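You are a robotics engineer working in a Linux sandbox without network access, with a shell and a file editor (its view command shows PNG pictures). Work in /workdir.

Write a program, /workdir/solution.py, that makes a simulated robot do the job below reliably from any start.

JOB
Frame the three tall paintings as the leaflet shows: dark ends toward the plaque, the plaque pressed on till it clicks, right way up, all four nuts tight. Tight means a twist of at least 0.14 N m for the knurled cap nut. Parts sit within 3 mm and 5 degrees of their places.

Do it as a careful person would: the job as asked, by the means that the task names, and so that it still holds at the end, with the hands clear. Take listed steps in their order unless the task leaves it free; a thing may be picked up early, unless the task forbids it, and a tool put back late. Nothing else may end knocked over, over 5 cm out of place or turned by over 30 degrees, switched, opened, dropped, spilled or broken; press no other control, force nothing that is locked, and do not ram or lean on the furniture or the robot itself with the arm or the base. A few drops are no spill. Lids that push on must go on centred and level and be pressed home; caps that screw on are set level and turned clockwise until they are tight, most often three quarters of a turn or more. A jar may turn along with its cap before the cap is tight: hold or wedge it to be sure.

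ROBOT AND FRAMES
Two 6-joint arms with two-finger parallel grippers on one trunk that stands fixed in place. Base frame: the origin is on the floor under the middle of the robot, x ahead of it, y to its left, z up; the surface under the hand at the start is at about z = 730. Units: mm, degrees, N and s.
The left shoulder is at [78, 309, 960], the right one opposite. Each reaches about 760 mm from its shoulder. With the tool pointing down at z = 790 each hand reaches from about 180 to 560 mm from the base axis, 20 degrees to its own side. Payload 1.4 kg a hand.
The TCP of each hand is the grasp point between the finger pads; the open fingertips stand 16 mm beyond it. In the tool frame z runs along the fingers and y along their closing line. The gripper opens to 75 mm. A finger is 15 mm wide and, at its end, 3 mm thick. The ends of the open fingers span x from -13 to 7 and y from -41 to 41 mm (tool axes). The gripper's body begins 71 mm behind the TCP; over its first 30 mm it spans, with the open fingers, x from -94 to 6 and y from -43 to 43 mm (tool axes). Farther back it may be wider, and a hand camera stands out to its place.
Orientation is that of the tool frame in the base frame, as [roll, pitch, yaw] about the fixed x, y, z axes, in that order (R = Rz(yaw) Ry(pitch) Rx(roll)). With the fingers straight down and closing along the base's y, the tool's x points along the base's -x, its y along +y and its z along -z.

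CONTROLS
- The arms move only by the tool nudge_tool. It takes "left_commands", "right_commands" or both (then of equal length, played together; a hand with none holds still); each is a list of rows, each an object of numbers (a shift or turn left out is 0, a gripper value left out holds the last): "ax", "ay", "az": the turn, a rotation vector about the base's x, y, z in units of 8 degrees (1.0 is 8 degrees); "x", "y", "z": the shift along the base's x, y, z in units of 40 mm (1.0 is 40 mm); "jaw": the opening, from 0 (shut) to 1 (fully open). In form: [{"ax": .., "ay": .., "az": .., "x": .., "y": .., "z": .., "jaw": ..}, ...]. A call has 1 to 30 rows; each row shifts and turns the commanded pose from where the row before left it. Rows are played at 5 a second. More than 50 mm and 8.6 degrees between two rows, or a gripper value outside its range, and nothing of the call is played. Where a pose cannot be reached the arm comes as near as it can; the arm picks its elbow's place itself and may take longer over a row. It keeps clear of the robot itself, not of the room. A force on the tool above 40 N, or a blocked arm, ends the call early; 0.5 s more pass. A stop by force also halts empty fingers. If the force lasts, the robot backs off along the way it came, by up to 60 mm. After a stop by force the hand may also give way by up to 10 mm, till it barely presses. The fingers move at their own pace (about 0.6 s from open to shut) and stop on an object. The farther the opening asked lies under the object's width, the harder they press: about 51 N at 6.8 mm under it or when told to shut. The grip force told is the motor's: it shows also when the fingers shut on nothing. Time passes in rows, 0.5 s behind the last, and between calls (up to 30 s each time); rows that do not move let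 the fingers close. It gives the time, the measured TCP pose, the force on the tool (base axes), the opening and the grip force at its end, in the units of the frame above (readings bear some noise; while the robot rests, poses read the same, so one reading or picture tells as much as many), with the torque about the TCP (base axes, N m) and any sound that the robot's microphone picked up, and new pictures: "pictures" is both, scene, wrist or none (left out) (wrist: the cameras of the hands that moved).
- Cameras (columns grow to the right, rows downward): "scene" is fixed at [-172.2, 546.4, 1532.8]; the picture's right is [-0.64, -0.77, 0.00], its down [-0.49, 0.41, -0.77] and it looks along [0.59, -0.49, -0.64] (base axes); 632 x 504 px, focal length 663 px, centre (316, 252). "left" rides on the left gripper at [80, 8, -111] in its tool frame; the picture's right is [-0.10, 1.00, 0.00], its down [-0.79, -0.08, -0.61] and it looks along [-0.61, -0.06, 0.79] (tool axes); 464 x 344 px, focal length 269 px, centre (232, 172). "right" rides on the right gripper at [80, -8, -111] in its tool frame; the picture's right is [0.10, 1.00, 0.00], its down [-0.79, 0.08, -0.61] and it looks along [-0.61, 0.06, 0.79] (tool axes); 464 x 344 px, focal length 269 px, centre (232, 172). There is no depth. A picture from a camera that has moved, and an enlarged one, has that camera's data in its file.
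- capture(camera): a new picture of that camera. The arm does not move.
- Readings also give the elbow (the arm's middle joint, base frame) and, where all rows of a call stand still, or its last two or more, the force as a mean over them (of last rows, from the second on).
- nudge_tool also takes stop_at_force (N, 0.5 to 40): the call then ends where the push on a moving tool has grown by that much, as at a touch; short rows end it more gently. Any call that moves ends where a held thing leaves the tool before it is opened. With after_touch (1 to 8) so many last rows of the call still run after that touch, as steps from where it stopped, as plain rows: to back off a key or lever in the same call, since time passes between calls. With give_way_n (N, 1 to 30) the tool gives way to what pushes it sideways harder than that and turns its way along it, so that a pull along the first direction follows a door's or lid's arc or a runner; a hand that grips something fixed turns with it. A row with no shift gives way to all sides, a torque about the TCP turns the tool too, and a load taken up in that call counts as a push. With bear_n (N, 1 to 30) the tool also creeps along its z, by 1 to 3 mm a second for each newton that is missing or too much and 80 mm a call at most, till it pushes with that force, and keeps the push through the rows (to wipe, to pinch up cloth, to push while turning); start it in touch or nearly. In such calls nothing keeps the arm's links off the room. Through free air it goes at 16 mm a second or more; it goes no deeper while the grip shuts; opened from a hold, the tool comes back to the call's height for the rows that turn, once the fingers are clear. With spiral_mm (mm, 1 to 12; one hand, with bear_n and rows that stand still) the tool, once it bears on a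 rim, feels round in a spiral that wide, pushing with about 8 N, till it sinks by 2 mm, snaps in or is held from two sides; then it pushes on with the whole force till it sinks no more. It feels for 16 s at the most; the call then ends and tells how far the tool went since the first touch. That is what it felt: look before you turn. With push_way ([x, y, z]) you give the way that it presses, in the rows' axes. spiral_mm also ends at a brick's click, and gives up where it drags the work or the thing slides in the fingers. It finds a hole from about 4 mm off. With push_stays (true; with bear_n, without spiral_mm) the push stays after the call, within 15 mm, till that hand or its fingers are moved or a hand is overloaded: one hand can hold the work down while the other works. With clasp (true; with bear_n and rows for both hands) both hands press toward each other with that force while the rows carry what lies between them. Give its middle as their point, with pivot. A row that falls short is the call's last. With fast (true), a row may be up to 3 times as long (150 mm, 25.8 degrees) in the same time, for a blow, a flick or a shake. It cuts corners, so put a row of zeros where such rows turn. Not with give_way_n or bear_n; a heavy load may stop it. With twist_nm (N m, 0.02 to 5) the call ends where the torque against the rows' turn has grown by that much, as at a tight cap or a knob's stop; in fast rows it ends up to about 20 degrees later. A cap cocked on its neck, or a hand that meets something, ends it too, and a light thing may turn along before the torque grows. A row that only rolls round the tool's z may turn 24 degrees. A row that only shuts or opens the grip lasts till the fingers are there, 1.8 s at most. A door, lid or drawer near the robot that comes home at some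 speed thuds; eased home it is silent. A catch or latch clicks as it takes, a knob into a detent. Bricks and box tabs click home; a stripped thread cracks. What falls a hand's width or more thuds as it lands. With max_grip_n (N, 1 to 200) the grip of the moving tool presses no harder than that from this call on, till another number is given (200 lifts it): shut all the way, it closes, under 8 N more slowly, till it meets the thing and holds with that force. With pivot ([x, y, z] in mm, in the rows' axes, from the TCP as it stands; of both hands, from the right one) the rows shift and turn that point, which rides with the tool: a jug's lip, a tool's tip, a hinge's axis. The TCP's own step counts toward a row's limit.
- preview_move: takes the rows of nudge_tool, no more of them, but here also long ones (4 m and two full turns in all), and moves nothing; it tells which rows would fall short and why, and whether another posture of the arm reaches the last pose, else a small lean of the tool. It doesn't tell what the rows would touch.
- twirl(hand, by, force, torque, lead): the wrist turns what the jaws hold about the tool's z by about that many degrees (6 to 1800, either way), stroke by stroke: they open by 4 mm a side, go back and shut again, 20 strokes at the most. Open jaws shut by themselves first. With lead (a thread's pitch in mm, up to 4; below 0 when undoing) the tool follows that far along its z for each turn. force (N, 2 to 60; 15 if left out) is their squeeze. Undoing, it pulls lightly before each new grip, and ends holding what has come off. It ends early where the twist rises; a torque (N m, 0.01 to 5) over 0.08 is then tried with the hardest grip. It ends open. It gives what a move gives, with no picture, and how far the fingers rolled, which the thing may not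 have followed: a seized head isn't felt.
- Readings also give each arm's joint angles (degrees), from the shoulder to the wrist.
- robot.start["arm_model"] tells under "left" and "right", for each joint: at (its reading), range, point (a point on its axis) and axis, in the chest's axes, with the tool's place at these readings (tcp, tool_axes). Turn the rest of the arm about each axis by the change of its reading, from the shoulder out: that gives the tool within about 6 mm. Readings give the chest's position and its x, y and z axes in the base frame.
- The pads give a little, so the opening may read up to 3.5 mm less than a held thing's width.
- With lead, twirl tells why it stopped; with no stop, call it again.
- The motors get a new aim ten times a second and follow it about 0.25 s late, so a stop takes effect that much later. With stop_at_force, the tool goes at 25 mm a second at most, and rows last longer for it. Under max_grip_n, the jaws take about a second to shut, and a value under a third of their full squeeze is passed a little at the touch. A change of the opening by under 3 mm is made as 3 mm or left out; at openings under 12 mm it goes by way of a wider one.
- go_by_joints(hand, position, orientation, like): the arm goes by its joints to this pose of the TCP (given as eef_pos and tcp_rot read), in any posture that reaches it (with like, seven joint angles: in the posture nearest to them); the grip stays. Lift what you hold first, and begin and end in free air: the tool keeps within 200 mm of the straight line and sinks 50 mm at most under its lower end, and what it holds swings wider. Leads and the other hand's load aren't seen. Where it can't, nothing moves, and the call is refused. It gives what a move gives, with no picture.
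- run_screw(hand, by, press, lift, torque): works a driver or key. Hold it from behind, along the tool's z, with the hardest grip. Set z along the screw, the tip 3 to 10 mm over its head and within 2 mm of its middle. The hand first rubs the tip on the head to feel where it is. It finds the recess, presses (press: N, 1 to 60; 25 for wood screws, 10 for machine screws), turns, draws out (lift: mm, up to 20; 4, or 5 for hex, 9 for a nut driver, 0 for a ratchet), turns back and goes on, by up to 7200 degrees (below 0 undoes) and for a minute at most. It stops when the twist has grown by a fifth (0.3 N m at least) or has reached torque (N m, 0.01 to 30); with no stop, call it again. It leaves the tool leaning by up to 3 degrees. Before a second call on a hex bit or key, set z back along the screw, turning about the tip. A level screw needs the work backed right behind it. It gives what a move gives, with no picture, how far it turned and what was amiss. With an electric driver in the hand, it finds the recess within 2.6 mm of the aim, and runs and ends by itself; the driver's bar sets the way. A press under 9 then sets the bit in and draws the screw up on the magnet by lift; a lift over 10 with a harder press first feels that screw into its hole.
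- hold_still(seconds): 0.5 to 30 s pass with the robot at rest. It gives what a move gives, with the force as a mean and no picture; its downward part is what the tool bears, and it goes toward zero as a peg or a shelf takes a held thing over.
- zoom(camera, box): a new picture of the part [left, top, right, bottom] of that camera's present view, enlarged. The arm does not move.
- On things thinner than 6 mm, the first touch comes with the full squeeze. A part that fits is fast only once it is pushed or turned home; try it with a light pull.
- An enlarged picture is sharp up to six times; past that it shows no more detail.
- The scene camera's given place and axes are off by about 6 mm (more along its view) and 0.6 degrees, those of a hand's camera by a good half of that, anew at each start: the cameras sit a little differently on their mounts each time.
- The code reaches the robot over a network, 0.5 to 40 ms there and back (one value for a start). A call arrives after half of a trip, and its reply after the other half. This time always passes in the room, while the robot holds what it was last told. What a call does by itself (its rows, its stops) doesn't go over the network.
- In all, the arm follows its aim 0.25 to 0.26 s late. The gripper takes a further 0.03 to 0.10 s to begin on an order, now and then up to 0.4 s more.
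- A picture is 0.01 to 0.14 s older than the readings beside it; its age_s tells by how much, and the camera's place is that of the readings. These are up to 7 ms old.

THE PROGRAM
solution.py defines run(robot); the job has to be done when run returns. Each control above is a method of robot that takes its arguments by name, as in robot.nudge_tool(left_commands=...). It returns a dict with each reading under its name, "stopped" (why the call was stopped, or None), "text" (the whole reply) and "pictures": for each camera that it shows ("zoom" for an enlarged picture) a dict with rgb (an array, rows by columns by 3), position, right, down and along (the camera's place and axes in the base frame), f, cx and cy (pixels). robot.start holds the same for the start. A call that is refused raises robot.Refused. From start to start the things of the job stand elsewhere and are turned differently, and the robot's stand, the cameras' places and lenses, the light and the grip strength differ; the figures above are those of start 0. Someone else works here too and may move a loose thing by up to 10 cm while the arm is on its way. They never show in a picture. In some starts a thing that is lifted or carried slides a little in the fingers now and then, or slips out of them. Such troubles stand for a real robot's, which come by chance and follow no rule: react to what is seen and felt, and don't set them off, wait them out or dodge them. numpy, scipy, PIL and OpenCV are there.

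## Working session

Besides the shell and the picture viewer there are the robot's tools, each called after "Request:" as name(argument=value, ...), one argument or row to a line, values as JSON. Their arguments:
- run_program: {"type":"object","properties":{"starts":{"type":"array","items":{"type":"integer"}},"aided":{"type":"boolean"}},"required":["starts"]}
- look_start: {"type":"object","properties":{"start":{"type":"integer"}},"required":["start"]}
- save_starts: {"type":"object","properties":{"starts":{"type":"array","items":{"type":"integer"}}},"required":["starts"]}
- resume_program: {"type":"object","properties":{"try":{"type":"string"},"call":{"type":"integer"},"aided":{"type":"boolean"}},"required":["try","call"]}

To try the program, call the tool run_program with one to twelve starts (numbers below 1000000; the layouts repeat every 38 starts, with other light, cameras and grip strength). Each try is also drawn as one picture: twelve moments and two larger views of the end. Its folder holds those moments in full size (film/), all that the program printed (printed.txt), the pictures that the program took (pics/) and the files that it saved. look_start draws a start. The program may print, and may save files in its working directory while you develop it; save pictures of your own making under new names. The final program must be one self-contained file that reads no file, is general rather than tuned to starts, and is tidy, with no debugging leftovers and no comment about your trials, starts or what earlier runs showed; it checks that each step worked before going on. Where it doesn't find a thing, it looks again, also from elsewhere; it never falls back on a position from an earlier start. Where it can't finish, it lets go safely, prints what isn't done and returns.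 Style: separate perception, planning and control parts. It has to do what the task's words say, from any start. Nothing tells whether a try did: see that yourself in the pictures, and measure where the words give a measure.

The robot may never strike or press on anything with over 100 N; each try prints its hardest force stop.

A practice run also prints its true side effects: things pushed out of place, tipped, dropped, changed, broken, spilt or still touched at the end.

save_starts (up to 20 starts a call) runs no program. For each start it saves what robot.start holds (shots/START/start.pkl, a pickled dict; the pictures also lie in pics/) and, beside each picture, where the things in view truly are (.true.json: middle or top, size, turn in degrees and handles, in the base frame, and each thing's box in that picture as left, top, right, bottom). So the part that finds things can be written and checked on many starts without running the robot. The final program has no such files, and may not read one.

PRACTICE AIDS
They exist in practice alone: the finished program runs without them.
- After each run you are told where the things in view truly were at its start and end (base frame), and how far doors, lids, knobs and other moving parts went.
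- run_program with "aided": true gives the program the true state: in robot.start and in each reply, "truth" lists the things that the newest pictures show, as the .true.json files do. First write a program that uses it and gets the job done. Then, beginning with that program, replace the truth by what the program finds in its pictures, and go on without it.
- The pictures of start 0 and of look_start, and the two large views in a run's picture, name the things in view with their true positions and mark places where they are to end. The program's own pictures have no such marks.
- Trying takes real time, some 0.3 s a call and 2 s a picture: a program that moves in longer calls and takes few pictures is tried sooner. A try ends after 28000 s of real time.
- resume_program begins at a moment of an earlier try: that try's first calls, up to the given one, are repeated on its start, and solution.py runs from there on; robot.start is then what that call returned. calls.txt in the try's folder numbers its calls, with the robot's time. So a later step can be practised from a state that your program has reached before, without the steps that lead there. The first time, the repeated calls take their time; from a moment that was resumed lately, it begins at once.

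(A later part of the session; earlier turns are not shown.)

```bash
cd /workdir && cat src/g_control.py; sed -n 1,250p src/h_job.py
```

```text
# ======================================================================
# Control: moving soft, sticky joints to where the cameras say the hand must be
# ======================================================================

# Per joint, in degrees: how far the command must lead to move it, when held or as a one-row kick; upward and downward.
LEADS = np.array([[(0.25, 1.15, 0.55, 0.7, 0.6, 0.52), (0.25, 1.4, 0.9, 0.74, 0.6, 0.52)],
                  [(0.25, 2.0, 0.9, 0.98, 0.95, 0.76), (0.25, 2.5, 1.8, 1.1, 0.95, 0.83)]])
KICK_YIELD = np.array([1, 0.6, 0.42, 0.4, 0.34, 0.36])
SCATTER = np.array([0.1, 0.25, 0.35, 0.13, 0.09, 0.08])
STIFFNESS = np.radians([80, 80, 80, 40, 10, 10])
SHAKE = np.c_[np.zeros((6, 3)), np.array([(1, 1, 0), (-1, 0, 1), (0, -1, -1), (-1, 1, 0), (1, 0, -1), (0, -1, 1)]) * (1.7, 1.6, 1.2)]
ROW_KEYS, ROW_UNITS = ('x', 'y', 'z', 'ax', 'ay', 'az'), np.array([40, 40, 40, 8, 8, 8])


class Setback(Exception):
    """A step didn't work; the part in question has to be looked at afresh."""


def lead(move):
    return np.where(move > 0, LEADS[0, 0], -LEADS[0, 1]) * (np.abs(move) > 0.2)


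def gauge(T, at, tolerances, slant=(0, 0)):
    """Measures a step of the tool pose T in tolerances of the pose at; steps along the slant count as upright ones."""
    shear = np.eye(6)
    shear[:2, 2] = -np.asarray(slant)
    return np.diag(1 / np.asarray(tolerances, float)) @ both(at[:3, :3].T) @ shear @ lever(T, at)


def pad_gauge(T, tolerances):
    """A gauge at the fingertips of the tool pose T, with tolerances along the pads, across them and in height."""
    across = unit(T[:3, 1] * (1, 1, 0))
    return gauge(T, pose(apply(T, PAD[:3, 3]), np.c_[np.cross(across, EZ), across, EZ]), (*tolerances, 3, 3, 2))


class Arms:
    """Both arms, of which one works while the other is parked."""

    def __init__(self, robot, world):
        self.robot, self.world = robot, world
        self.leads = {hand: LEADS.copy() for hand in BASES}
        self.hand, self.command = None, None
        self.opening, self.squeeze, self.twist, self.snaps = FULL_OPENING, 0.0, 0.0, 0
        self.reply = robot.start

    @property
    def tool(self):
        return self.world.tools[self.hand]

    def read(self, reply):
        self.reply, self.opening, self.squeeze = reply, reply[self.hand + '_opening'], reply[self.hand + '_gripper_force']
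        self.snaps += any(line.startswith('heard') and ('snap' in line or 'click' in line)
                          for line in reply['text'].splitlines())
        R = Rotation.from_euler('xyz', reply[self.hand + '_tcp_rot'], degrees=True).as_matrix()
        self.tool.joints = inverse(self.hand, pose(reply[self.hand + '_eef_pos'], R))
        self.tool.lag, self.twist = self.command - self.tool.joints, reply[self.hand + '_moment'][2]

    def park_both(self):
        for self.hand in BASES:
            self.command = inverse(self.hand, PARKED[self.hand])
            self.sync(self.command)

    def park(self):
        self.travel(PARKED[self.hand])

    def use(self, hand, park=True):
        if hand != self.hand:
            if park:
                self.park()
            self.hand = hand
            self.command = self.tool.joints
            self.sync(self.command)

    def sync(self, joints):
        """Goes to these joint readings by an absolute command, so that the command is known again."""
        T = forward(self.hand, joints)
        angles = Rotation.from_matrix(T[:3, :3]).as_euler('xyz', degrees=True)
        with contextlib.suppress(self.robot.Refused):
            self.robot.go_by_joints(hand=self.hand, position=T[:3, 3].tolist(), orientation=angles.tolist())
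            self.command = joints
        self.read(self.robot.hold_still(seconds=0.5))

    def play(self, path, opening=None, **options):
        """Commands the joint angles in path, one set a row. Returns whether the arm could follow."""
        rows, last = [], forward(self.hand, self.command)
        path = np.clip(path, JOINT_LOW - 1, JOINT_HIGH + 1)
        for q in path:
            step = step_between(last, forward(self.hand, q))
            parts = int(max(np.linalg.norm(step[:3]) / 48, np.linalg.norm(step[3:]) / 8.3)) + 1
            rows += [dict(zip(ROW_KEYS, (step / parts / ROW_UNITS).tolist())) for _ in range(parts)]
            last = forward(self.hand, q)
        if opening is not None:
            rows[0]['jaw'] = float(np.clip(opening / FULL_OPENING, 0, 1))
        self.command = path[-1]
        for first in range(0, len(rows), 30):
            self.read(self.robot.nudge_tool(**{self.hand + '_commands': rows[first:first + 30]}, **options))
            stopped = self.reply['stopped']
            if stopped or 'short by' in self.reply['text']:
                self.command = self.tool.joints
                self.sync(self.command)
                if stopped:
                    raise Setback(f'the arm was stopped ({stopped})')
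                return False
        return True

    def view(self, picture):
        mount = self.world.cameras[self.hand].local
        return self.world.aim(View(self.hand, picture, self.tool.joints, self.tool.lag, self.opening, mount))

    def look(self):
        return self.view(self.robot.capture(camera=self.hand)['pictures'][self.hand])

    def close_up(self, view, point, times):
        """An enlarged picture of what lies about a point of the present view."""
        half = view.size / 2 / times
        middle = np.clip(view.project(point)[0], half, view.size - half)
        box = np.r_[middle - half, middle + half].astype(int).tolist()
        return self.view(self.robot.zoom(camera=self.hand, box=box)['pictures']['zoom'])

    def travel(self, T, held=None, opening=None):
        """A long move, above everything, to the true tool pose T."""
        start, end = self.tool.joints, self.tool.reading_for(T)
        points = apply(held.local, held.shape.corners()) if held else np.zeros((0, 3))
        path = safe_path(self.world, self.hand, start, end, points)
        self.play([q + lead(end - start) for q in [start] + path], opening)
        if np.abs(self.tool.joints - end).max() > 15:
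            raise Setback('the arm got stuck on its way')
        self.sync(np.clip(end + lead(end - start), JOINT_LOW, JOINT_HIGH))

    def glide(self, T, pace=10.0):
        """A straight move to the true tool pose T, good to a few millimetres."""
        end = self.tool.reading_for(T)
        start, ahead = forward(self.hand, self.tool.joints), lead(end - self.tool.joints)
        step = step_between(start, forward(self.hand, end))
        count = int(max(np.linalg.norm(step[:3]) / pace, np.linalg.norm(step[3:]) / 5)) + 1
        path = [inverse(self.hand, moved(start, step * k / count)) for k in range(count)] + [end] * 2
        self.play([q + ahead for q in path] + [end])

    def miss(self, T, measure):
        return np.linalg.norm(measure @ step_between(self.tool.T, T))

    def steer(self, T, measure):
        """One small move towards T with those joints that are worth their scatter. Learns the leads that they need."""
        q, before, leads = self.tool.joints, self.tool.angles, self.leads[self.hand]
        J, miss, options = measure @ jacobian(self.hand, q), measure @ step_between(self.tool.T, T), []
        for used in grid(*[(0, 1)] * 6)[1:]:
            move = np.linalg.solve((J * used).T @ (J * used) + 0.02 * np.eye(6), (J * used).T @ miss)
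            options.append((np.sum((J @ move - miss) ** 2) + 0.7 * np.sum((J * used * SCATTER) ** 2), move))
        move = min(options, key=lambda option: option[0])[1]
        if np.abs(move).max() > 15:
            raise Setback('the hand is far from where it should be')
        kicked = (np.abs(move) < 0.6) & (np.arange(6) > 0)
        way = kicked.astype(int), (move < 0).astype(int), np.arange(6)
        ahead, count = np.sign(move) * leads[way], int(np.abs(move).max() / 1.5) + 1
        path = [q + (ahead + move * min(k / count, 1)) * ~kicked for k in range(count + 3)]
        path[count // 2 + 1] = np.where(kicked, q + ahead + move / KICK_YIELD, path[count // 2 + 1])
        if self.play(path + [q + move + ahead * np.eye(6)[0]]):
            short = np.clip((move - self.tool.angles + before) * np.sign(move), -0.5, 0.5)
            learnt = leads[way] + 0.4 * short / np.where(kicked, KICK_YIELD, 1)
            leads[way] = np.clip(learnt, 0.5 * LEADS[way], 1.6 * LEADS[way])
            note('   steer', move.round(2), (move - self.tool.angles + before).round(2))

    def servo(self, T, measure, tries=5):
        """Steers until the readings put the tool within the tolerances of T."""
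        for _ in range(tries):
            if self.miss(T, measure) < 1:
                break
            self.steer(T, measure)

    def sweep(self, at):
        """The shift of the pose at, which rides with the tool, for one degree of each joint."""
        return (lever(self.tool.T, at) @ jacobian(self.hand, self.tool.joints))[:3]

    def slant(self, at):
        """The sideways shift of the pose at for each millimetre that the shoulder alone lifts it."""
        way = self.sweep(at)[:, 1]
        return way[:2] / way[2]

    def press(self, drop, force, at, shake=False):
        """Lowers the tool from the shoulder by drop, then bears down with force at the pose at."""
        sink = -self.sweep(at)[2]
        down = self.tool.joints + np.eye(6)[1] * (self.leads[self.hand][0, 0, 1] + drop / sink[1])
        strain, count = np.degrees(sink) * force / 1000 / STIFFNESS, int(force / 3) + 1
        path = [down] * 2 + [down + strain * (k + 1) / count for k in range(count)]
        self.play(path + list(path[-1] + SHAKE) * shake + [path[-1]] * 2)

    def swivel(self, T, centre, turn, shift=np.zeros(3)):
        """Moves as the true tool pose T does when it turns about the upright line through centre and shifts."""
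        count = int(abs(turn) / 7.6) + 1
        path = np.array([self.tool.reading_for(shifted(swung(T, centre, turn * k), shift * k)) for k in np.linspace(0, 1, count + 1)])
        rate = np.gradient(path, axis=0) * count / abs(turn)
        self.play(path + np.where(rate > 0, *LEADS[0]) * np.clip(rate / 0.02, -1, 1))

    def grip(self, opening, squeeze=200):
        """Takes the strain out of the arm, then sets the fingers."""
        self.play([self.tool.joints])
        self.play([self.command] * 2, opening, max_grip_n=squeeze)

    def withdraw(self, lift):
        """Lifts the hand straight up, with care over the first stretch."""
        T = self.tool.T
        for height in (7, 15):
            self.steer(raised(T, height), pad_gauge(T, (1.5, 0.7, 3)))
        self.glide(raised(T, lift))


# ======================================================================
# Looking about: where to point the cameras, and what to conclude
# ======================================================================

# Points on the right half of the table that the survey looks at, with the hand's yaw and lean; the left half mirrors them.
SURVEY = [(330, -430, -20, -15), (520, -430, -10, 0), (520, -220, 5, 0), (330, -220, 10, -15), (350, -20, 30, -10),
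          (500, 0, 30, 0), (440, 0, 85, -20), (450, -130, 85, -20), (460, -260, 85, -20), (460, -380, 80, -20),
          (440, -490, 70, -20)]


class Lookout:
    def __init__(self, world, arms):
        self.world, self.arms = world, arms

    def survey(self, shift=0):
        views = []
        for hand in sorted(BASES, key=lambda hand: hand != self.arms.hand):
            side = 1 if hand == 'right' else -1
            self.arms.use(hand)
            for x, y, yaw, lean in SURVEY:
                T = vantage(self.world, hand, np.array([x + shift, y * side, TABLE_Z + 15]), yaw * side, lean, 290)
                if T is not None:
                    self.arms.travel(T, opening=FULL_OPENING)
                    views.append(self.arms.look())
        return views

    def take_stock(self):
        """Finds the board, the parts and what stands around them. Returns whether there is a board to work on."""
        world, views = self.world, []
        for shift in (0, 50, -40):
            views += self.survey(shift)
            for hand in BASES:
                world.fit_mount([view for view in views if view.hand == hand])
            if world.casts or find_board(world, views):
                for hand in BASES:
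                    world.casts[hand] = colour_cast([world.aim(view) for view in views if view.hand == hand], world.board)
                for _ in range(2):
                    lacking = Counter(slot.kind for slot in SLOTS) - Counter(thing.kind for thing in world.things)
                    find_parts(world, views, lacking.elements())
                if find_fixtures(world, views):
                    for thing in world.loose_parts():
                        feel_ground(world, thing)
                    return True
        return False

    def look_at(self, point, distance, turn=0):
        """A view of a point, with the working hand if that is near enough, else with the other; or None."""
        def remoteness(hand):
            return np.linalg.norm(point[:2] - BASES[hand][:2]) - 150 * (hand == self.arms.hand)

        for hand in sorted(BASES, key=remoteness):
            x, y, _ = point - BASES[hand]
            T = vantage(self.world, hand, point, np.degrees(np.arctan2(y, x)) + turn, 0, distance)
            if T is not None:
                self.arms.use(hand)
                self.arms.travel(T, opening=FULL_OPENING)
                return self.arms.look()
        return None

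    def pictures(self, thing, view=None):
        """A view from where the hand is and, of a small thing, an enlarged one."""
        view = view or self.arms.look()
        return [view] + ([self.arms.close_up(view, thing.middle, 2.2)] if thing.shape.size[0] < 70 else [])

    def watch(self, thing, views=None):
        """Observes a thing, the board with its parts and what is near the hand. Returns the thing's match."""
        world, assembly = self.world, self.world.assembly()
        shown = assembly + [other for other in world.things if other not in assembly
                            and (other is thing or np.linalg.norm(other.middle - self.arms.tool.T[:3, 3]) < 150)]
        for other in shown:
            world.loosen(other, other.slack() * 0.04 ** 2)
        tallies = world.absorb(views or self.pictures(thing), shown, restless=True)
        tallies[0] = tallies[:len(assembly)].sum(0)
        return match_of(tallies[shown.index(thing)])

    def track(self, thing, views=None):
        """Observes a thing that must show, and looks farther afield if it doesn't match. Returns whether it is seen."""
        views = views or self.pictures(thing)
        for widen in (0, 5):
            self.world.loosen(thing, thing.slack() * widen)
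            if (self.watch(thing, views) or 0) > least_match(thing.kind):
                return True
        return False

    def examine(self, thing):
        """Looks from close by, and from several sides if need be, how a loose part lies. Returns whether it is there."""
        world, views, match = self.world, [], None
        for turn in (0, 60, -60):
            view = self.look_at(thing.middle, 170 + thing.shape.size[0] / 3, turn)
            if view:
                pictures = self.pictures(thing, view)
                match = self.watch(thing, pictures)
                views.append(pictures[-1])
            if tilt_of(thing.T) < 5 and (len(views) > 1 if thing.kind == 'nut' else (match or 0) > 0.62):
                break
        views, others = [world.aim(view) for view in views], world.bodies(thing)
        known = agreement(views, thing.kind, thing.T, others)
        match, T = identify(views, thing.kind, (*thing.middle[:2], yaw_of(thing.T)), others, lowest(thing.kind, thing.T) - TABLE_Z)
        note('examine', thing.kind, thing.middle, tilt_of(thing.T), len(views), known, match, tilt_of(T), T[:3, 3])
        if match > known + 0.02:
            world.put(thing, None, T, found_spread(thing.kind))
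            world.absorb(views, [thing])
        if views and max(known, match) < least_match(thing.kind):
            return False
        feel_ground(world, thing)
        if thing.kind == 'plaque' and upright(thing):
            self.read_title(thing, views)
        return True

    def read_title(self, plaque, views):
        """Turns the plaque's frame so that its title reads along x."""
        reads = sum(reading_way(view, plaque) for view in views)
        for turn in (40, -40, 80, -80):
            note('reads', reads)
            if abs(reads) > 0.35:
                self.world.put(plaque, None, plaque.T @ flat_pose(0, 0, 0, 180 * (reads < 0)), (1, 1, 0.5, 0.3, 0.3, 1))
                return
            view = self.look_at(plaque.middle, 190, turn)
            reads += reading_way(self.pictures(plaque, view)[-1], plaque) if view else 0
        raise Setback("the plaque's title can't be read")

    def look_around(self, point):
        spots = [(0, 0, 0), (-70, 0, 0), (0, 90, 50), (70, 0, 0), (0, -90, -50)]
        views = [self.look_at(np.array([point[0] + x, point[1] + y, TABLE_Z + 15]), 270, turn) for x, y, turn in spots]
        return [view for view in views if view]

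    def keep_board(self):
        """Makes sure of the board's place, and searches for it if it has been moved."""
        board = self.world.board
        view = self.look_at(board.middle, 290)
        if view and self.track(board, [view]):
            return
        note('board lost')
        if not (find_board(self.world, self.look_around(board.middle)) or find_board(self.world, self.survey())):
            raise Setback("the board can't be found")

    def search(self, kind, near=None):
        """Looks for a loose part around a point, then everywhere. Returns whether it was found."""
        world, count = self.world, len(self.world.things)
        for wide in (False, True) if near is not None else (True,):
            if wide:
                views, area = self.survey(np.random.uniform(-40, 50)), True
            else:
                views, area = self.look_around(near), np.hypot(MAP_X - near[0], MAP_Y - near[1]) < 190
            find_parts(world, views, [kind], area, (TRAY_TOP / 2, PEG_TOP, PAINTING_TOP))
            if len(world.things) > count:
                note('found', kind, world.things[-1].middle, tilt_of(world.things[-1].T), wide)
                return True
        return False

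    def nut_height(self, nut):
        """How high a nut that the hand hovers over stands above its seat."""
        world = self.world
        world.loosen(nut, nut.doubt((0.1, 0.1, 0.5, 0.3, 0.3, 0)))
        world.loosen(world.board, world.board.slack() * 0.03)
        if (self.watch(nut) or 0) < least_match('nut'):
            world.put(nut, None, nut.T, found_spread('nut'))
            raise Setback("the nut isn't seen on its stud")
        return nut.local[2, 3] - NUT_SEAT

    def doubtful(self):
        """Looks the frame over from three sides. Returns the fitted parts that don't show where they should."""
        parts = self.world.assembly()
        views = [self.look_at(self.world.board.middle, 270, turn) for turn in (0, 55, -55)]
        tallies = self.world.absorb([view for view in views if view], parts, restless=True)
        note('final', [match_of(tally) for tally in tallies])
        return [part for part, tally in zip(parts, tallies) if tally[1] > 60 and match_of(tally) < 0.25]

    def seated(self, thing, slot):
        """Looks, from here and from aside, whether a part that was let go sits in its slot."""
        self.watch(thing)
        for turn in (50, -50):
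            view = self.look_at(thing.middle, 190 + thing.shape.size[0] / 3, turn)
            match = view and self.watch(thing, [view])
            note('seated?', match, offset(self.world, thing, nearest_place(self.world, slot, thing.T)))
            if (match or 0) > least_match(thing.kind) + 0.1 and sits_in(self.world, thing, slot):
                return True
        return False


# ======================================================================
# Handling: taking, setting down and fitting the parts
# ======================================================================


# The squeeze (N) with which nuts are turned, and the twist (N m) beyond that of free turning that shows them tight.
TURNING_GRIP, TIGHT_TWIST = 36.0, 0.18
# Where a part is aimed at each attempt, in mm: along the fingers' pads, across them, and the swing of its ends.
AIMS = [(0, 0, 0), (0, 0, 0), (0.8, 0, 0), (-0.8, 0, 0), (0, 0.5, 0.4), (0, -0.5, -0.4), (1.4, 0.2, -0.4), (-1.4, -0.2, 0.4)]


class Fitter:
    def __init__(self, world, arms, lookout):
        self.world, self.arms, self.lookout = world, arms, lookout
        self.held, self.grasp, self.origin = None, None, None
        self.caught, self.clicked = False, False

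    def follow(self, thing, planned):
        """Looks at a thing that the hand is about to take; if it shows, it must still be where the plan had it."""
        match = self.lookout.watch(thing)
        note('follow', match, step_between(planned, thing.T))
        if match is not None and match < least_match(thing.kind) or np.linalg.norm(thing.T[:3, 3] - planned[:3, 3]) > 8:
            raise Setback(f'the {thing.kind} is no longer where it was')

    def close_on(self, thing, grasp, lift):
        arms, planned = self.arms, thing.T

        def above(height):
            return raised(levelled(thing) @ grasp.local, height)

        arms.use(grasp.hand)
        arms.travel(above(lift), opening=grasp.opening)
        self.follow(thing, planned)
        arms.glide(above(21))
        gap, along = (grasp.opening - grasp.width) / 2, 1.5 if thing.kind == 'nut' else 3
        for height, tolerances in ((16, (4, gap / 3, 3)), (0, (along, max(gap / 2, 1.5), 1.5))):
            self.follow(thing, planned)
            arms.servo(above(height), pad_gauge(above(height), tolerances))
        self.follow(thing, planned)
        if arms.miss(above(0), pad_gauge(above(0), (along + 3, gap + 1, 4))) > 1:
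            raise Setback(f"the fingers didn't get around the {thing.kind}")
        self.pinch(thing, grasp)

    def pinch(self, thing, grasp, squeeze=200):
        self.arms.grip(0, squeeze)
        if not -4.5 < self.arms.opening - grasp.width < 2.5:
            note('grip', self.arms.opening - grasp.width)
            self.arms.grip(grasp.opening)
            raise Setback(f'the fingers missed the {thing.kind}')

    def hold(self, thing, grasp):
        """Takes in that the thing now rides with the hand, squared up between the fingers."""
        tool, nominal = self.arms.tool, inv(grasp.local)
        step = step_between(nominal, inv(tool.T) @ thing.T) * (1, 0, 1, 0, 1, 0)
        self.world.put(thing, tool, moved(nominal, step), (0.7, 0.25, 0.45, 0.5, 0.7, 0.4), PAD)
        self.held, self.grasp, self.caught = thing, grasp, False

    def pick(self, thing, grasp):
        lift = carry_lift(thing.kind, thing.T)
        thing.tried.append(grasp)
        self.close_on(thing, grasp, lift)
        self.origin = thing.T
        self.hold(thing, grasp)
        self.arms.withdraw(lift)
        self.check_hold()

    def hand_over(self, meeting, grasp):
        """Holds the part still in the air, and has the other hand take it."""
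```

```bash
cd /workdir && sed -n 250,670p src/h_job.py
```

```text
        """Holds the part still in the air, and has the other hand take it."""
        arms, thing, giver = self.arms, self.held, self.arms.hand
        arms.travel(meeting @ inv(thing.local), thing)
        self.check_hold()
        arms.use(grasp.hand, park=False)
        try:
            self.close_on(thing, grasp, HANDOVER_LIFT)
        except Setback:
            arms.glide(raised(meeting @ grasp.local, HANDOVER_LIFT))
            arms.use(giver)
            raise
        self.hold(thing, grasp)
        arms.use(giver, park=False)
        try:
            arms.grip(45)
            arms.glide(arms.tool.T @ pose(-BACK_OFF * EZ))
        finally:
            arms.use(grasp.hand)
        self.check_hold()

    def check_hold(self):
        """Looks at the held part, which may have slid in the fingers or out of them."""
        thing = self.held
        if self.arms.opening < self.grasp.width - 6:
            raise Setback(f'the {thing.kind} slipped out of the fingers')
        if not self.lookout.track(thing):
            raise Setback(f"the {thing.kind} doesn't sit well in the fingers")

    def carry(self, goal):
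        self.arms.travel(raised(goal, carry_lift(self.held.kind, goal)) @ inv(self.held.local), self.held)

    def release(self):
        """Opens the fingers as far as there is room and lifts the hand."""
        arms, thing = self.arms, self.held
        arms.grip(Scene(self.world, thing).best_opening(arms.tool.T, self.grasp.width)[1])
        self.world.put(thing, None, fallen(thing.kind, thing.T), found_spread(thing.kind))
        self.held = None
        arms.withdraw(carry_lift(thing.kind, thing.T))

    def set_down(self, goal):
        arms, thing = self.arms, self.held
        self.carry(goal)
        self.lookout.watch(thing)
        arms.glide(raised(goal, 9) @ inv(thing.local))
        T = raised(goal, 3) @ inv(thing.local)
        arms.servo(T, pad_gauge(T, (4, 4, 2)), 2)
        arms.press(lowest(thing.kind, thing.T) - lowest(thing.kind, goal) + 1.5, 0, thing.T)
        note('set down', step_between(goal, thing.T))
        self.release()

    def let_go(self):
        """After a setback: lifts the hand, and puts what it still holds in a free place or back where it came from."""
        arms, thing = self.arms, self.held
        if thing and arms.opening < 5:
            T, self.held = thing.T, None
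            self.world.put(thing, None, flat_pose(*T[:2, 3], TABLE_Z + TRAY_TOP / 2, yaw_of(T)), found_spread(thing.kind))
        elif thing and self.caught:
            self.release()
        elif not thing and arms.squeeze > 5:
            arms.grip(arms.opening + 10)
        height = apply(arms.tool.T, finger_points(FULL_OPENING))[:, 2].min() - TABLE_Z - 15 * bool(self.held)
        if height < CARRY_HEIGHT - 5:
            arms.withdraw(max(CARRY_HEIGHT - height, 20))
        if self.held:
            self.put_aside()

    def put_aside(self):
        """Sets the held part down where it came from or, if the hand can't do that, in a free place."""
        world, thing = self.world, self.held
        grasp = [self.grasp._replace(local=inv(thing.local))]
        leg = Scene(world, thing).best_leg(grasp, [self.origin]) or plan_rest(world, thing, grasp, as_it_lies(thing))
        self.set_down(leg.goal if leg else self.origin)

    def slide_board(self, leg):
        arms, board = self.arms, self.world.board
        self.close_on(board, leg.grasp, 50)
        held = inv(arms.tool.T) @ board.T
        try:
            for _ in range(2):
                arms.glide(leg.goal @ inv(held), pace=8)
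        finally:
            arms.grip(FULL_OPENING)
            T = arms.tool.T @ held
            self.world.put(board, None, flat_pose(*T[:2, 3], TABLE_Z, yaw_of(T)), (3, 3, 0.15, 0.05, 0.05, 3))
        arms.withdraw(55)

    def land(self, slot, place, aim, beyond=2.5):
        """Holds the part just over what it goes onto, off by aim, and lowers it that far beyond the first touch."""
        world, arms, thing = self.world, self.arms, self.held
        entry, half = slot.entry - place[2, 3], thing.shape.size[0] / 2 - 9
        tolerances = (0.6, 0.6, 2.2, 1.5, min(1.5, 70 / (half + 1)), min(5, 32 / (half + 1)))
        slant = arms.slant(world.board.T @ raised(place, entry))
        if abs(top_end(world, thing, place) - entry - 3) > 9:
            arms.glide(raised(world.board.T @ place, entry + 11) @ inv(thing.local))
            self.check_hold()
        for looks in range(4):
            goal = shifted(world.board.T @ place @ aim, (*4 * slant, entry + 4))
            T = goal @ inv(thing.local)
            measure = gauge(T, goal, tolerances, slant)
            if looks and arms.miss(T, measure) < 1.3:
                break
            arms.servo(T, measure, 4)
            self.check_hold()
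        arms.press(offset(world, thing, place)[2] - entry + beyond, 2, thing.T)
        self.feel_pivot()

    def gauge_nut(self, slot, place, across):
        """Rests the held nut's rim on the tip of its stud. That tells its distance, which the camera judges poorly."""
        world, nut = self.world, self.held
        self.land(slot, place, pose(5 * across), beyond=4)
        miss = slot.entry - place[2, 3] - offset(world, nut, place)[2]
        ray = np.r_[unit(nut.local[:3, 3] - world.cameras[self.arms.hand].local[:3, 3]), 0, 0, 0]
        if abs(miss) < 3.5:
            world.loosen(nut, 4 * np.outer(ray, ray))
            world.constrain(nut, np.eye(6)[2] * miss, (999, 999, 0.2, 999, 999, 999))
        note('gauged', miss, offset(world, nut, place))

    def went_on(self, slot, place):
        """Whether the part that has landed has sunk onto its pegs, pins or studs, if need be after a shake."""
        def sunk():
            return slot.entry - place[2, 3] - top_end(self.world, self.held, place) > (1.8 if slot.kind == 'nut' else 2.5)

        if not sunk():
            self.arms.press(1, 3, self.held.T, shake=True)
            self.feel_pivot()
        return sunk()

    def feel_pivot(self):
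        """Looks at the held part after a push, which may have tipped it in the fingers."""
        self.world.loosen(self.held, self.held.doubt((0.2, 0, 0.2, 0, 1, 0), PAD))
        self.check_hold()

    def lower(self, place):
        """Follows pegs or studs down. Returns whether both ends of the part came along."""
        world, arms, thing = self.world, self.arms, self.held
        while (height := offset(world, thing, place)[2]) > 3.5:
            arms.glide(raised(world.board.T @ place, max(height - 13, 0)) @ inv(thing.local), pace=5)
            if offset(world, thing, place)[2] > max(height - 9, 2.5):
                arms.press(2, 3, thing.T, shake=True)
            self.feel_pivot()
            if top_end(world, thing, place) > max(height - 2.5, 4):
                return False
        return True

    def press_home(self):
        """Presses the plaque ever harder until it clicks. Returns whether it did."""
        snaps = self.arms.snaps
        for force in (10, 15, 19, 23, 27, 32):
            with contextlib.suppress(Setback):
                self.arms.press(0.5, force, self.held.T)
            self.caught = self.clicked = self.arms.snaps > snaps
            if self.clicked:
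                break
        return self.clicked

    def stroke(self, nut, turn, limit=None, drag=np.zeros(3)):
        """Turns the gripped nut clockwise; given a limit, in short steps until that twist is held. Returns the twists."""
        arms, T, centre = self.arms, self.arms.tool.T, nut.T[:3, 3]
        step, rate, twists = turn / (turn // 15 if limit else 1), drag / turn - EZ * PITCH / 360, []
        with contextlib.suppress(Setback):
            for done in np.arange(0, turn - 1, step):
                arms.swivel(shifted(swung(T, centre, -done), done * rate), centre + done * rate, -step, step * rate)
                twists.append(arms.twist)
                if limit and np.sum(np.array(twists) > limit) == 3:
                    break
        return np.array(twists)

    def tighten(self, nut):
        """Screws a nut down, stroke by stroke, until it resists. The grip slips well before the thread could strip."""
        world, arms, plan = self.world, self.arms, plan_stroke(self.world, nut)
        if plan is None:
            raise Setback("a nut can't be reached for turning")
        grasp, turn = plan
        note('strokes', grasp.hand, turn, round(np.degrees(np.arcsin(grasp.local[2, 0]))))

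        def above(height):
            return raised(flat_pose(*nut.T[:3, 3], yaw) @ grasp.local, height)

        yaw, home, recent = yaw_of(levelled(nut)), None, int(np.ceil(900 / turn))
        heights, idle, resisted = [], [0.1], 0
        arms.use(grasp.hand)
        arms.travel(above(25), opening=grasp.opening)
        while len(heights) < 6 * recent:
            heights.append(self.lookout.nut_height(nut))
            stalled, low = len(heights) > recent and heights[-1 - recent] - heights[-1] < 0.6, heights[-1] < 2.5
            if stalled and not low:
                raise Setback("a nut doesn't run down its stud")
            # A stroke that is off centre drags the light frame along; the next one drags it back.
            home = nut.middle if home is None else home
            drag = np.clip(0.7 * (home - nut.middle), -3.5, 3.5) * (1, 1, 0)
            arms.servo(above(np.clip(1.5 - heights[-1], -1.5, 0.7)), pad_gauge(above(0), (1.5, 2, 1.5)))
            self.pinch(nut, grasp, TURNING_GRIP * (1.4 if stalled else 1))
            limit = np.median(idle) + TIGHT_TWIST if low else None
            twists = self.stroke(nut, turn, limit, drag)
            note('stroke', heights[-1], twists, arms.opening, yaw_of(world.board.T), drag[:2])
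            arms.grip(grasp.opening)
            if low:
                resisted += np.sum(twists > limit)
            else:
                idle += list(twists)
            if resisted >= 3 or low and np.sum(twists > limit) >= 2:
                world.loosen(world.board, world.board.slack() * 0.2)
                arms.withdraw(30)
                self.lookout.nut_height(nut)
                return
            turned = wrap(yaw_of(above(0)) - yaw_of(arms.tool.T) - 120) + 120
            arms.steer(raised(arms.tool.T, 7), pad_gauge(arms.tool.T, (2, 2, 3)))
            arms.swivel(swung(above(7), nut.middle, -turned), nut.middle, turned)
            arms.sync(arms.command)
        raise Setback("a nut doesn't get tight")

    def drive_home(self, place):
        """Takes a part that has gone on the rest of its way, or a nut onto its thread. Returns whether that worked."""
        arms, thing = self.arms, self.held
        if thing.kind == 'nut':
            turn = free_turn(Scene(self.world, thing), arms.hand, arms.tool.T, thing.middle, arms.opening + 2)
            self.caught = True
            self.stroke(thing, max(turn, 20))
            return True
        if not self.lower(place):
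            return False
        if thing.kind == 'plaque':
            return self.press_home()
        arms.press(1, 2, thing.T)
        return True

    def fit(self, slot, goal):
        """Puts the held part into its slot and lets go."""
        world, arms, thing = self.world, self.arms, self.held
        place = nearest_place(world, slot, goal)
        self.carry(world.board.T @ place)
        if not self.lookout.track(world.board):
            raise Setback('the board is no longer where it was')
        self.check_hold()
        across = unit((inv(world.board.T @ place) @ arms.tool.T)[:3, 1] * (1, 1, 0))
        drift = np.zeros(3)
        for attempt, (ahead, aside, swing) in enumerate(AIMS):
            if not Scene(world, thing).allows(arms.hand, world.board.T @ place @ inv(thing.local), self.grasp.width):
                raise Setback(f'the {thing.kind} has slid too far in the fingers')
            if slot.kind == 'nut' and attempt % 4 == 0:
                self.gauge_nut(slot, place, across)
            aim = ahead * np.cross(across, EZ) + aside * across
            self.land(slot, place, flat_pose(*aim - drift, np.degrees(swing / max(thing.shape.size[0] / 2, 30))))
            drift = np.clip(drift + 0.5 * (offset(world, thing, place)[:3] - aim) * (1, 1, 0), -1.5, 1.5)
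            if self.went_on(slot, place) and self.drive_home(place):
                break
            note('RETRY')
        else:
            raise Setback(f"the {thing.kind} won't go on")
        self.release()
        if slot.kind == 'nut':
            world.put(thing, world.board, raised(slot.local, THREAD_LENGTH), (0.3, 0.3, 0.7, 0.5, 0.5, 0.1))
        else:
            world.put(thing, world.board, place, (0.8, 0.8, 0.7, 0.5, 0.4, 0.5))


# ======================================================================
# The job
# ======================================================================


class Job:
    def __init__(self, robot):
        self.world = World()
        self.arms = Arms(robot, self.world)
        self.lookout = Lookout(self.world, self.arms)
        self.fitter = Fitter(self.world, self.arms, self.lookout)
        self.mishaps = Setback, robot.Refused, ValueError, IndexError
        self.filled = 0

    def persist(self, step, *arguments, tries=10):
        """Repeats a step, which returns whether it is through, and recovers from setbacks. Returns whether it got through."""
        unsure = False
        for _ in range(tries):
            try:
                if unsure:
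                    self.fitter.let_go()
                    self.lookout.keep_board()
                    unsure = False
                if step(*arguments):
                    return True
            except self.mishaps as setback:
                unsure = True
                note('SETBACK', setback)
                print('Trying again:', setback)
        return False

    def seek(self, thing):
        """Forgets how a loose part lay, and searches for it."""
        self.world.things.remove(thing)
        self.lookout.search(thing.kind, thing.middle)

    def confirmed(self, thing):
        """Whether a loose part lies where it is known to be; if not, it is searched for."""
        there = self.lookout.examine(thing)
        if not there:
            self.seek(thing)
        return there

    def move(self, thing, leg):
        """Sets a loose part down elsewhere."""
        self.fitter.pick(thing, leg.grasp)
        thing.relayed = upright(thing)
        if leg.taker:
            self.fitter.hand_over(leg.goal, leg.taker)
            self.fitter.put_aside()
        else:
            self.fitter.set_down(leg.goal)
        thing.tried.clear()
        self.lookout.watch(thing)

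    def bring_board_near(self):
        """One step towards a board within easy reach: a part out of its way, or the slide itself."""
        world = self.world
        goal = working_pose(world)
        step = step_between(world.board.T, goal)
        note('board', world.board.T[:3, 3], yaw_of(world.board.T), step)
        if np.linalg.norm(step[:2]) < 18 and abs(step[5]) < 9:
            return True
        way = board_hull(world.board.T, goal)
        for thing in world.loose_parts():
            if Scene.gap([(shape, inv(T)) for shape, T in way], apply(thing.T, thing.shape.points) * (1, 1, 0) + EZ * (TABLE_Z + 5)) < 5:
                if self.confirmed(thing):
                    leg = plan_rest(world, thing, Scene(world, thing).picks(), as_it_lies(thing), keep_out=way)
                    if leg is None:
                        raise Setback(f"the {thing.kind} can't be taken out of the board's way")
                    note('=====', thing.kind, leg.grasp.hand, False, leg.cost, leg.goal[:3, 3], tilt_of(leg.goal))
                    self.move(thing, leg)
                return False
        leg = plan_slide(world, goal)
        if leg is None:
            raise Setback("the board's pegs are out of reach")
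        self.fitter.slide_board(leg)
        self.lookout.watch(world.board)
        return False

    def bring(self, slot):
        """One leg of a part's way into the slot. Returns the part once it sits there."""
        world, goal = self.world, self.world.board.T @ slot.local
        parts = [thing for thing in world.things if thing.kind == slot.kind and not thing.fitted]
        if not parts:
            self.lookout.search(slot.kind)
            return None
        for thing in sorted(parts, key=lambda thing: turn_of(thing, goal)):
            if thing.parent is None and not self.confirmed(thing):
                return None
            if sits_in(world, thing, slot) and (slot.kind != 'plaque' or self.fitter.clicked):
                local = inv(world.board.T) @ thing.T
                world.put(thing, world.board, raised(slot.local, local[2, 3] - NUT_SEAT) if slot.kind == 'nut' else local, (0.5,) * 6)
                return thing
            leg, final = plan_leg(world, thing, slot)
            if leg:
                break
        else:
            raise Setback(f'no {slot.kind} can be taken')
        note('=====', slot.kind, leg.grasp.hand, final, leg.cost, leg.grasp.opening, round(np.degrees(np.arcsin(leg.grasp.local[2, 0]))), leg.goal[:3, 3], tilt_of(leg.goal))
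        if not final:
            self.move(thing, leg)
            return None
        self.fitter.pick(thing, leg.grasp)
        self.fitter.fit(slot, leg.goal)
        if slot.kind == 'nut' or self.lookout.seated(thing, slot) or slot.kind == 'plaque':
            return thing
        world.put(thing, None, thing.T, found_spread(thing.kind))
        raise Setback(f"the {slot.kind} doesn't sit right")

    def fill(self, slot):
        """One step towards a slot that is filled for good. Returns whether it is."""
        world, thing = self.world, self.bring(slot)
        if thing is None:
            return False
        if slot.kind == 'nut':
            self.fitter.tighten(thing)
        if slot.kind.endswith('painting'):
            cleats = [other for other in world.things if other.kind == 'cleat']
            world.things.remove(min(cleats, key=lambda cleat: np.linalg.norm(cleat.middle - thing.middle)))
        thing.fitted = True
        self.filled += 1
        return True

    def work(self):
        """Does the leaflet's steps in their order, as far as they succeed."""
        self.arms.park_both()
        if not self.persist(self.lookout.take_stock, tries=2):
            return
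        self.persist(self.bring_board_near)
        for slot in SLOTS:
            if not self.persist(self.fill, slot, tries=12):
                return

    def inspect(self):
        """Returns what isn't done, or doesn't look so."""
        faults = [f"a {slot.kind} isn't fitted" for slot in SLOTS[self.filled:]]
        if self.filled:
            with contextlib.suppress(*self.mishaps):
                faults += [f"a {part.kind} isn't seen in its place" for part in self.lookout.doubtful()]
        return faults

    def retire(self):
        """Puts down whatever is still held and takes the hands clear."""
        for step in (self.fitter.let_go, self.fitter.let_go, self.arms.park):
            with contextlib.suppress(*self.mishaps):
                step()


def run(robot):
    job = Job(robot)
    job.work()
    job.retire()
    faults = job.inspect()
    job.retire()
    print('Not done: ' + '; '.join(faults) if faults else 'The triptych is framed.')
```

```bash
cd /workdir && cat lib41.py; echo ------; cat an63.py; echo ------; cat an78.py; echo ------; cat ed.py; echo -----; cat src/exp20.py; echo ----; cat nn.sh; cat an60.py
```

```text
exec(open('/workdir/solution.py').read())
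import glob,re
def pic(p): return {**p,'rgb':cv2.imdecode(np.frombuffer(p['png'],np.uint8),1)}
def viewat(W,L,n):
    c,p=list(L[n][2]['pictures'].items())[0]; hand=L[n][1]['camera']; k=n
    while hand+'_eef_pos' not in L[k][2]: k-=1
    r=L[k][2]; q=inverse(hand,pose(r[hand+'_eef_pos'],Rotation.from_euler('xyz',r[hand+'_tcp_rot'],degrees=True).as_matrix()))
    return W.aim(View(hand,pic(p),q,np.zeros(6),r[hand+'_opening'],W.cameras[hand].local))
def nutsh(r,rs,rd):
    shape = Shape((19, 19, 16)); shape.post(0, 0, 0, 11, rs, 5); shape.ring(0, 0, 0, r, 24); shape.ring(0, 0, 0, 3.3, 10); shape.ring(0, 0, 11, r, 24)
    for a in np.radians(np.arange(10, 90, 10)): shape.turned.append((0, 0, 11 + 5 * np.sin(a), rd * np.cos(a), -rd / 5 * np.tan(a)))
    return shape
def plsh(i):
    s=block_shape((60,16,14),3); top=s.points[:,2]>13.9; s.points[top,:2]=np.clip(s.points[top,:2],(-30+i,-8+i),(30-i,8-i)); return s
------
# offline: redo the stock from a run's pictures, then play the planner through with ideal moves
exec(open('lib41.py').read()); note=lambda *a:None
import sys
from truth import truth
KIND={'frame back board':'board','mounting cleat':'cleat','tall orange painting':'orange painting','tall pink painting':'pink painting','tall blue painting':'blue painting','title plaque':'plaque','long frame rail':'long rail','short frame rail':'short rail','knurled cap nut':'nut'}
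def lean_of(g):return -round(np.degrees(np.arcsin(g.local[2,0])))
def stock(run):
    L=pickle.load(open(f'runs/{run}/log.pkl','rb'));ck=min(int(re.findall(r'ck_(\d+)',p)[0]) for p in glob.glob(f'runs/{run}/ck_*.pkl'))
    W=World();V=[]
    for n in range(1,min(ck,98)):
        if L[n][0]=='capture':
            v=viewat(W,L,n);k=n
            while L[k][0]!='go_by_joints':k-=1
            a=L[k][1];v.lag=inverse(v.hand,pose(a['position'],Rotation.from_euler('xyz',a['orientation'],degrees=True).as_matrix()))-v.joints;V.append(v)
    class A: pass
    lo=Lookout(W,None);lo.survey=lambda shift=0:[] if shift else V
    assert lo.take_stock()
    s=int(run.split('start')[1]);TT=[(KIND[t['name']],np.array(t['centre']),t['tilt']) for t in truth(s%38) if t['name'] in KIND]
    for k,c,tilt in TT:
        m=[t for t in W.things if t.kind==k and np.linalg.norm(t.middle-c)<28]
        if not m: print('MISSING',k,c,tilt,end='; ')
        elif abs(tilt_of(m[0].T)-tilt)>12: print('TILT',k,round(tilt_of(m[0].T)),tilt,end='; ')
    return W
def land(t,leg,W):
    if leg.taker:
        t.local=leg.goal;l=plan_rest(W,t,[leg.taker],as_it_lies(t))
        if not l: print('NOASIDE',end=' ');t.local=flat_pose(400,250,738,0)
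        else: t.local=l.goal
    else: t.local=leg.goal if tilt_of(leg.goal)<1 or tilt_of(leg.goal)>45 else flat_pose(*leg.goal[:2,3],lowest(t.kind,leg.goal),yaw_of(leg.goal))
def play(W):
    G=working_pose(W);way=board_hull(W.board.T,G)
    for t in W.loose_parts():
        if Scene.gap([(shape, inv(T)) for shape, T in way], apply(t.T, t.shape.points) * (1, 1, 0) + EZ * (TABLE_Z + 5)) < 5:
            leg=plan_rest(W,t,Scene(W,t).picks(),as_it_lies(t),keep_out=way);print('CLEAR',t.kind,leg and (leg.goal[:2,3].round(),round(leg.cost,1)),end=' ')
            if leg: t.local=leg.goal
    leg=plan_slide(W,G);print('B',W.board.T[:2,3].round(),'->',G[:2,3].round(),round(yaw_of(G)),leg and (leg.grasp.hand[0],lean_of(leg.grasp)),end=' | ')
    W.board.local=G
    for slot in SLOTS:
        c=[t for t in W.loose_parts() if t.kind==slot.kind]
        if not c:print('none',end=' ');continue
        g=W.board.T@slot.local;t=min(c,key=lambda t:turn_of(t,g));print(slot.kind[:2],end=':')
        for k in range(5):
            leg,final=plan_leg(W,t,slot)
            if leg is None:print('FAIL',t.middle.round(),end=' ');break
            print(f'{leg.grasp.hand[0]}{lean_of(leg.grasp)}'+(f'({leg.cost:.0f})' if leg.cost>(3 if final else 5) else ''),end=' ' if final else 'H' if leg.taker else '>')
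            if final:break
            t.relayed=upright(t);land(t,leg,W)
        t.parent,t.local=W.board,slot.local
        if slot.kind=='nut':
            p=plan_stroke(W,t);print('S'+(f'{p[0].hand[0]}{lean_of(p[0])}/{p[1]}' if p else 'FAIL'),end=' ')
for run in sys.argv[1:]:
    t0=time.time();print(run,end=' ');f=f'/tmp/W_{run}.pkl'
    if os.environ.get('OLD') and os.path.exists(f): W=pickle.load(open(f,'rb'))
    else: W=stock(run);pickle.dump(W,open(f,'wb'))
    play(W);print('t',round(time.time()-t0),flush=True)
------
exec(open('lib41.py').read()); note=lambda *a:None
import sys
src=open('an63.py').read(); exec(src[src.index('import sys'):src.index('for run in sys.argv')])
_id=identify
def identify(views,kind,place,others,ground):
    r=_id(views,kind,place,others,ground)
    if kind in ('cleat','orange painting'): print(kind,np.round(place),round(r[0],2),r[1][:3,3],round(tilt_of(r[1])))
    return r
_dd=drop_double
def drop_double(world,views,thing):
    a=list(world.things);_dd(world,views,thing)
    for t in a:
        if t not in world.things: print('DROPPED',t.kind,t.middle,'for',thing.kind,thing.middle)
stock(sys.argv[1])
------
def sub(p,*pairs):
    p='/workdir/src/'+p;s=open(p).read()
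    for a,b in zip(pairs[::2],pairs[1::2]):
        assert s.count(a)>=1,(p,a)
        s=s.replace(a,b)
    open(p,'w').write(s)
def between(p,a,b,new):
    p='/workdir/src/'+p;s=open(p).read();i=s.index(a);j=s.index(b,i+1) if b else len(s)
    open(p,'w').write(s[:i]+new+s[j:])
-----
_fill=Job.fill
def fill(self,slot):
    try: done=_fill(self,slot)
    except (ValueError,IndexError): note(traceback.format_exc()); raise
    if done: checkpoint(self,'tight' if slot.kind=='nut' else slot.kind); REC.save()
    return done
Job.fill=fill
_near=Job.bring_board_near
def near(self):
    if not getattr(self,'stocked',0): self.stocked=1; note('stock',True,len(self.world.things)); checkpoint(self,'stock')
    done=_near(self)
    if done: checkpoint(self,'slid')
    return done
Job.bring_board_near=near
def run(robot):
    global REC,JOB,CAP
    try:
        if robot.start['time']>100:
            REC=Rec(robot,1595); JOB=job=restore('/workdir/runs/030_start17/ck_1563.pkl'); CAP=robot.start['time']+900
            job.arms.command=job.arms.tool.joints; job.arms.read(robot.start); job.arms.sync(job.arms.tool.joints); job.retire()
            job.persist(job.fill,SLOTS[job.filled],tries=12)
        else:
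            REC=Rec(robot); JOB=job=Job(REC); job.work()
        job.retire(); wrong=job.inspect(); job.retire()
        note('ALL DONE' if not wrong else 'GAVE UP',wrong)
    except BaseException: note(traceback.format_exc())
    REC.save()
----
n () 
{ 
    grep -v -E 'steer|zoom' runs/$1/notes.txt | awk -F'[][]' -v a=$2 -v b=$3 '$2>=a && $2<=b' | cut -c1-${4:-140}
}
exec(open('lib41.py').read()); note=lambda *a:None
import sys
run=sys.argv[1]
job=restore(f'runs/{run}/ck_97.pkl');W=job.world
for t in W.things: print(t.kind,t.middle,round(yaw_of(t.T)),round(tilt_of(t.T)))
L=pickle.load(open(f'runs/{run}/log.pkl','rb'))
ns=[n for n in range(1,98) if L[n][0]=='capture']
views=[viewat(W,L,n) for n in ns]
from mont import mont
T=TableMap(views,20,W.casts)
pts=np.dstack([MAP_X,MAP_Y,np.full_like(MAP_X,TABLE_Z+20)]);tot=0;w=1e-9
for v in views:
    ray=pts-v.T[:3,3];wt=v.shows(pts)*(ray[...,2]**2/(ray**2).sum(2))**6
    tot=tot+v.sample(v.project(pts)[0])*wt[...,None];w=w+wt
ims=[np.uint8(tot/w[...,None])[::-1,::-1].copy()]
for k in ('orange painting','cleat'): ims.append(cv2.cvtColor(np.uint8(255*T.likeness(k))[::-1,::-1].copy(),cv2.COLOR_GRAY2RGB))
ims=[cv2.resize(i[60:300,330:],None,fx=1.3,fy=1.3)[...,::-1] for i in ims]
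mont(ims,3,'v/a.png',1)
print(W.casts)
```

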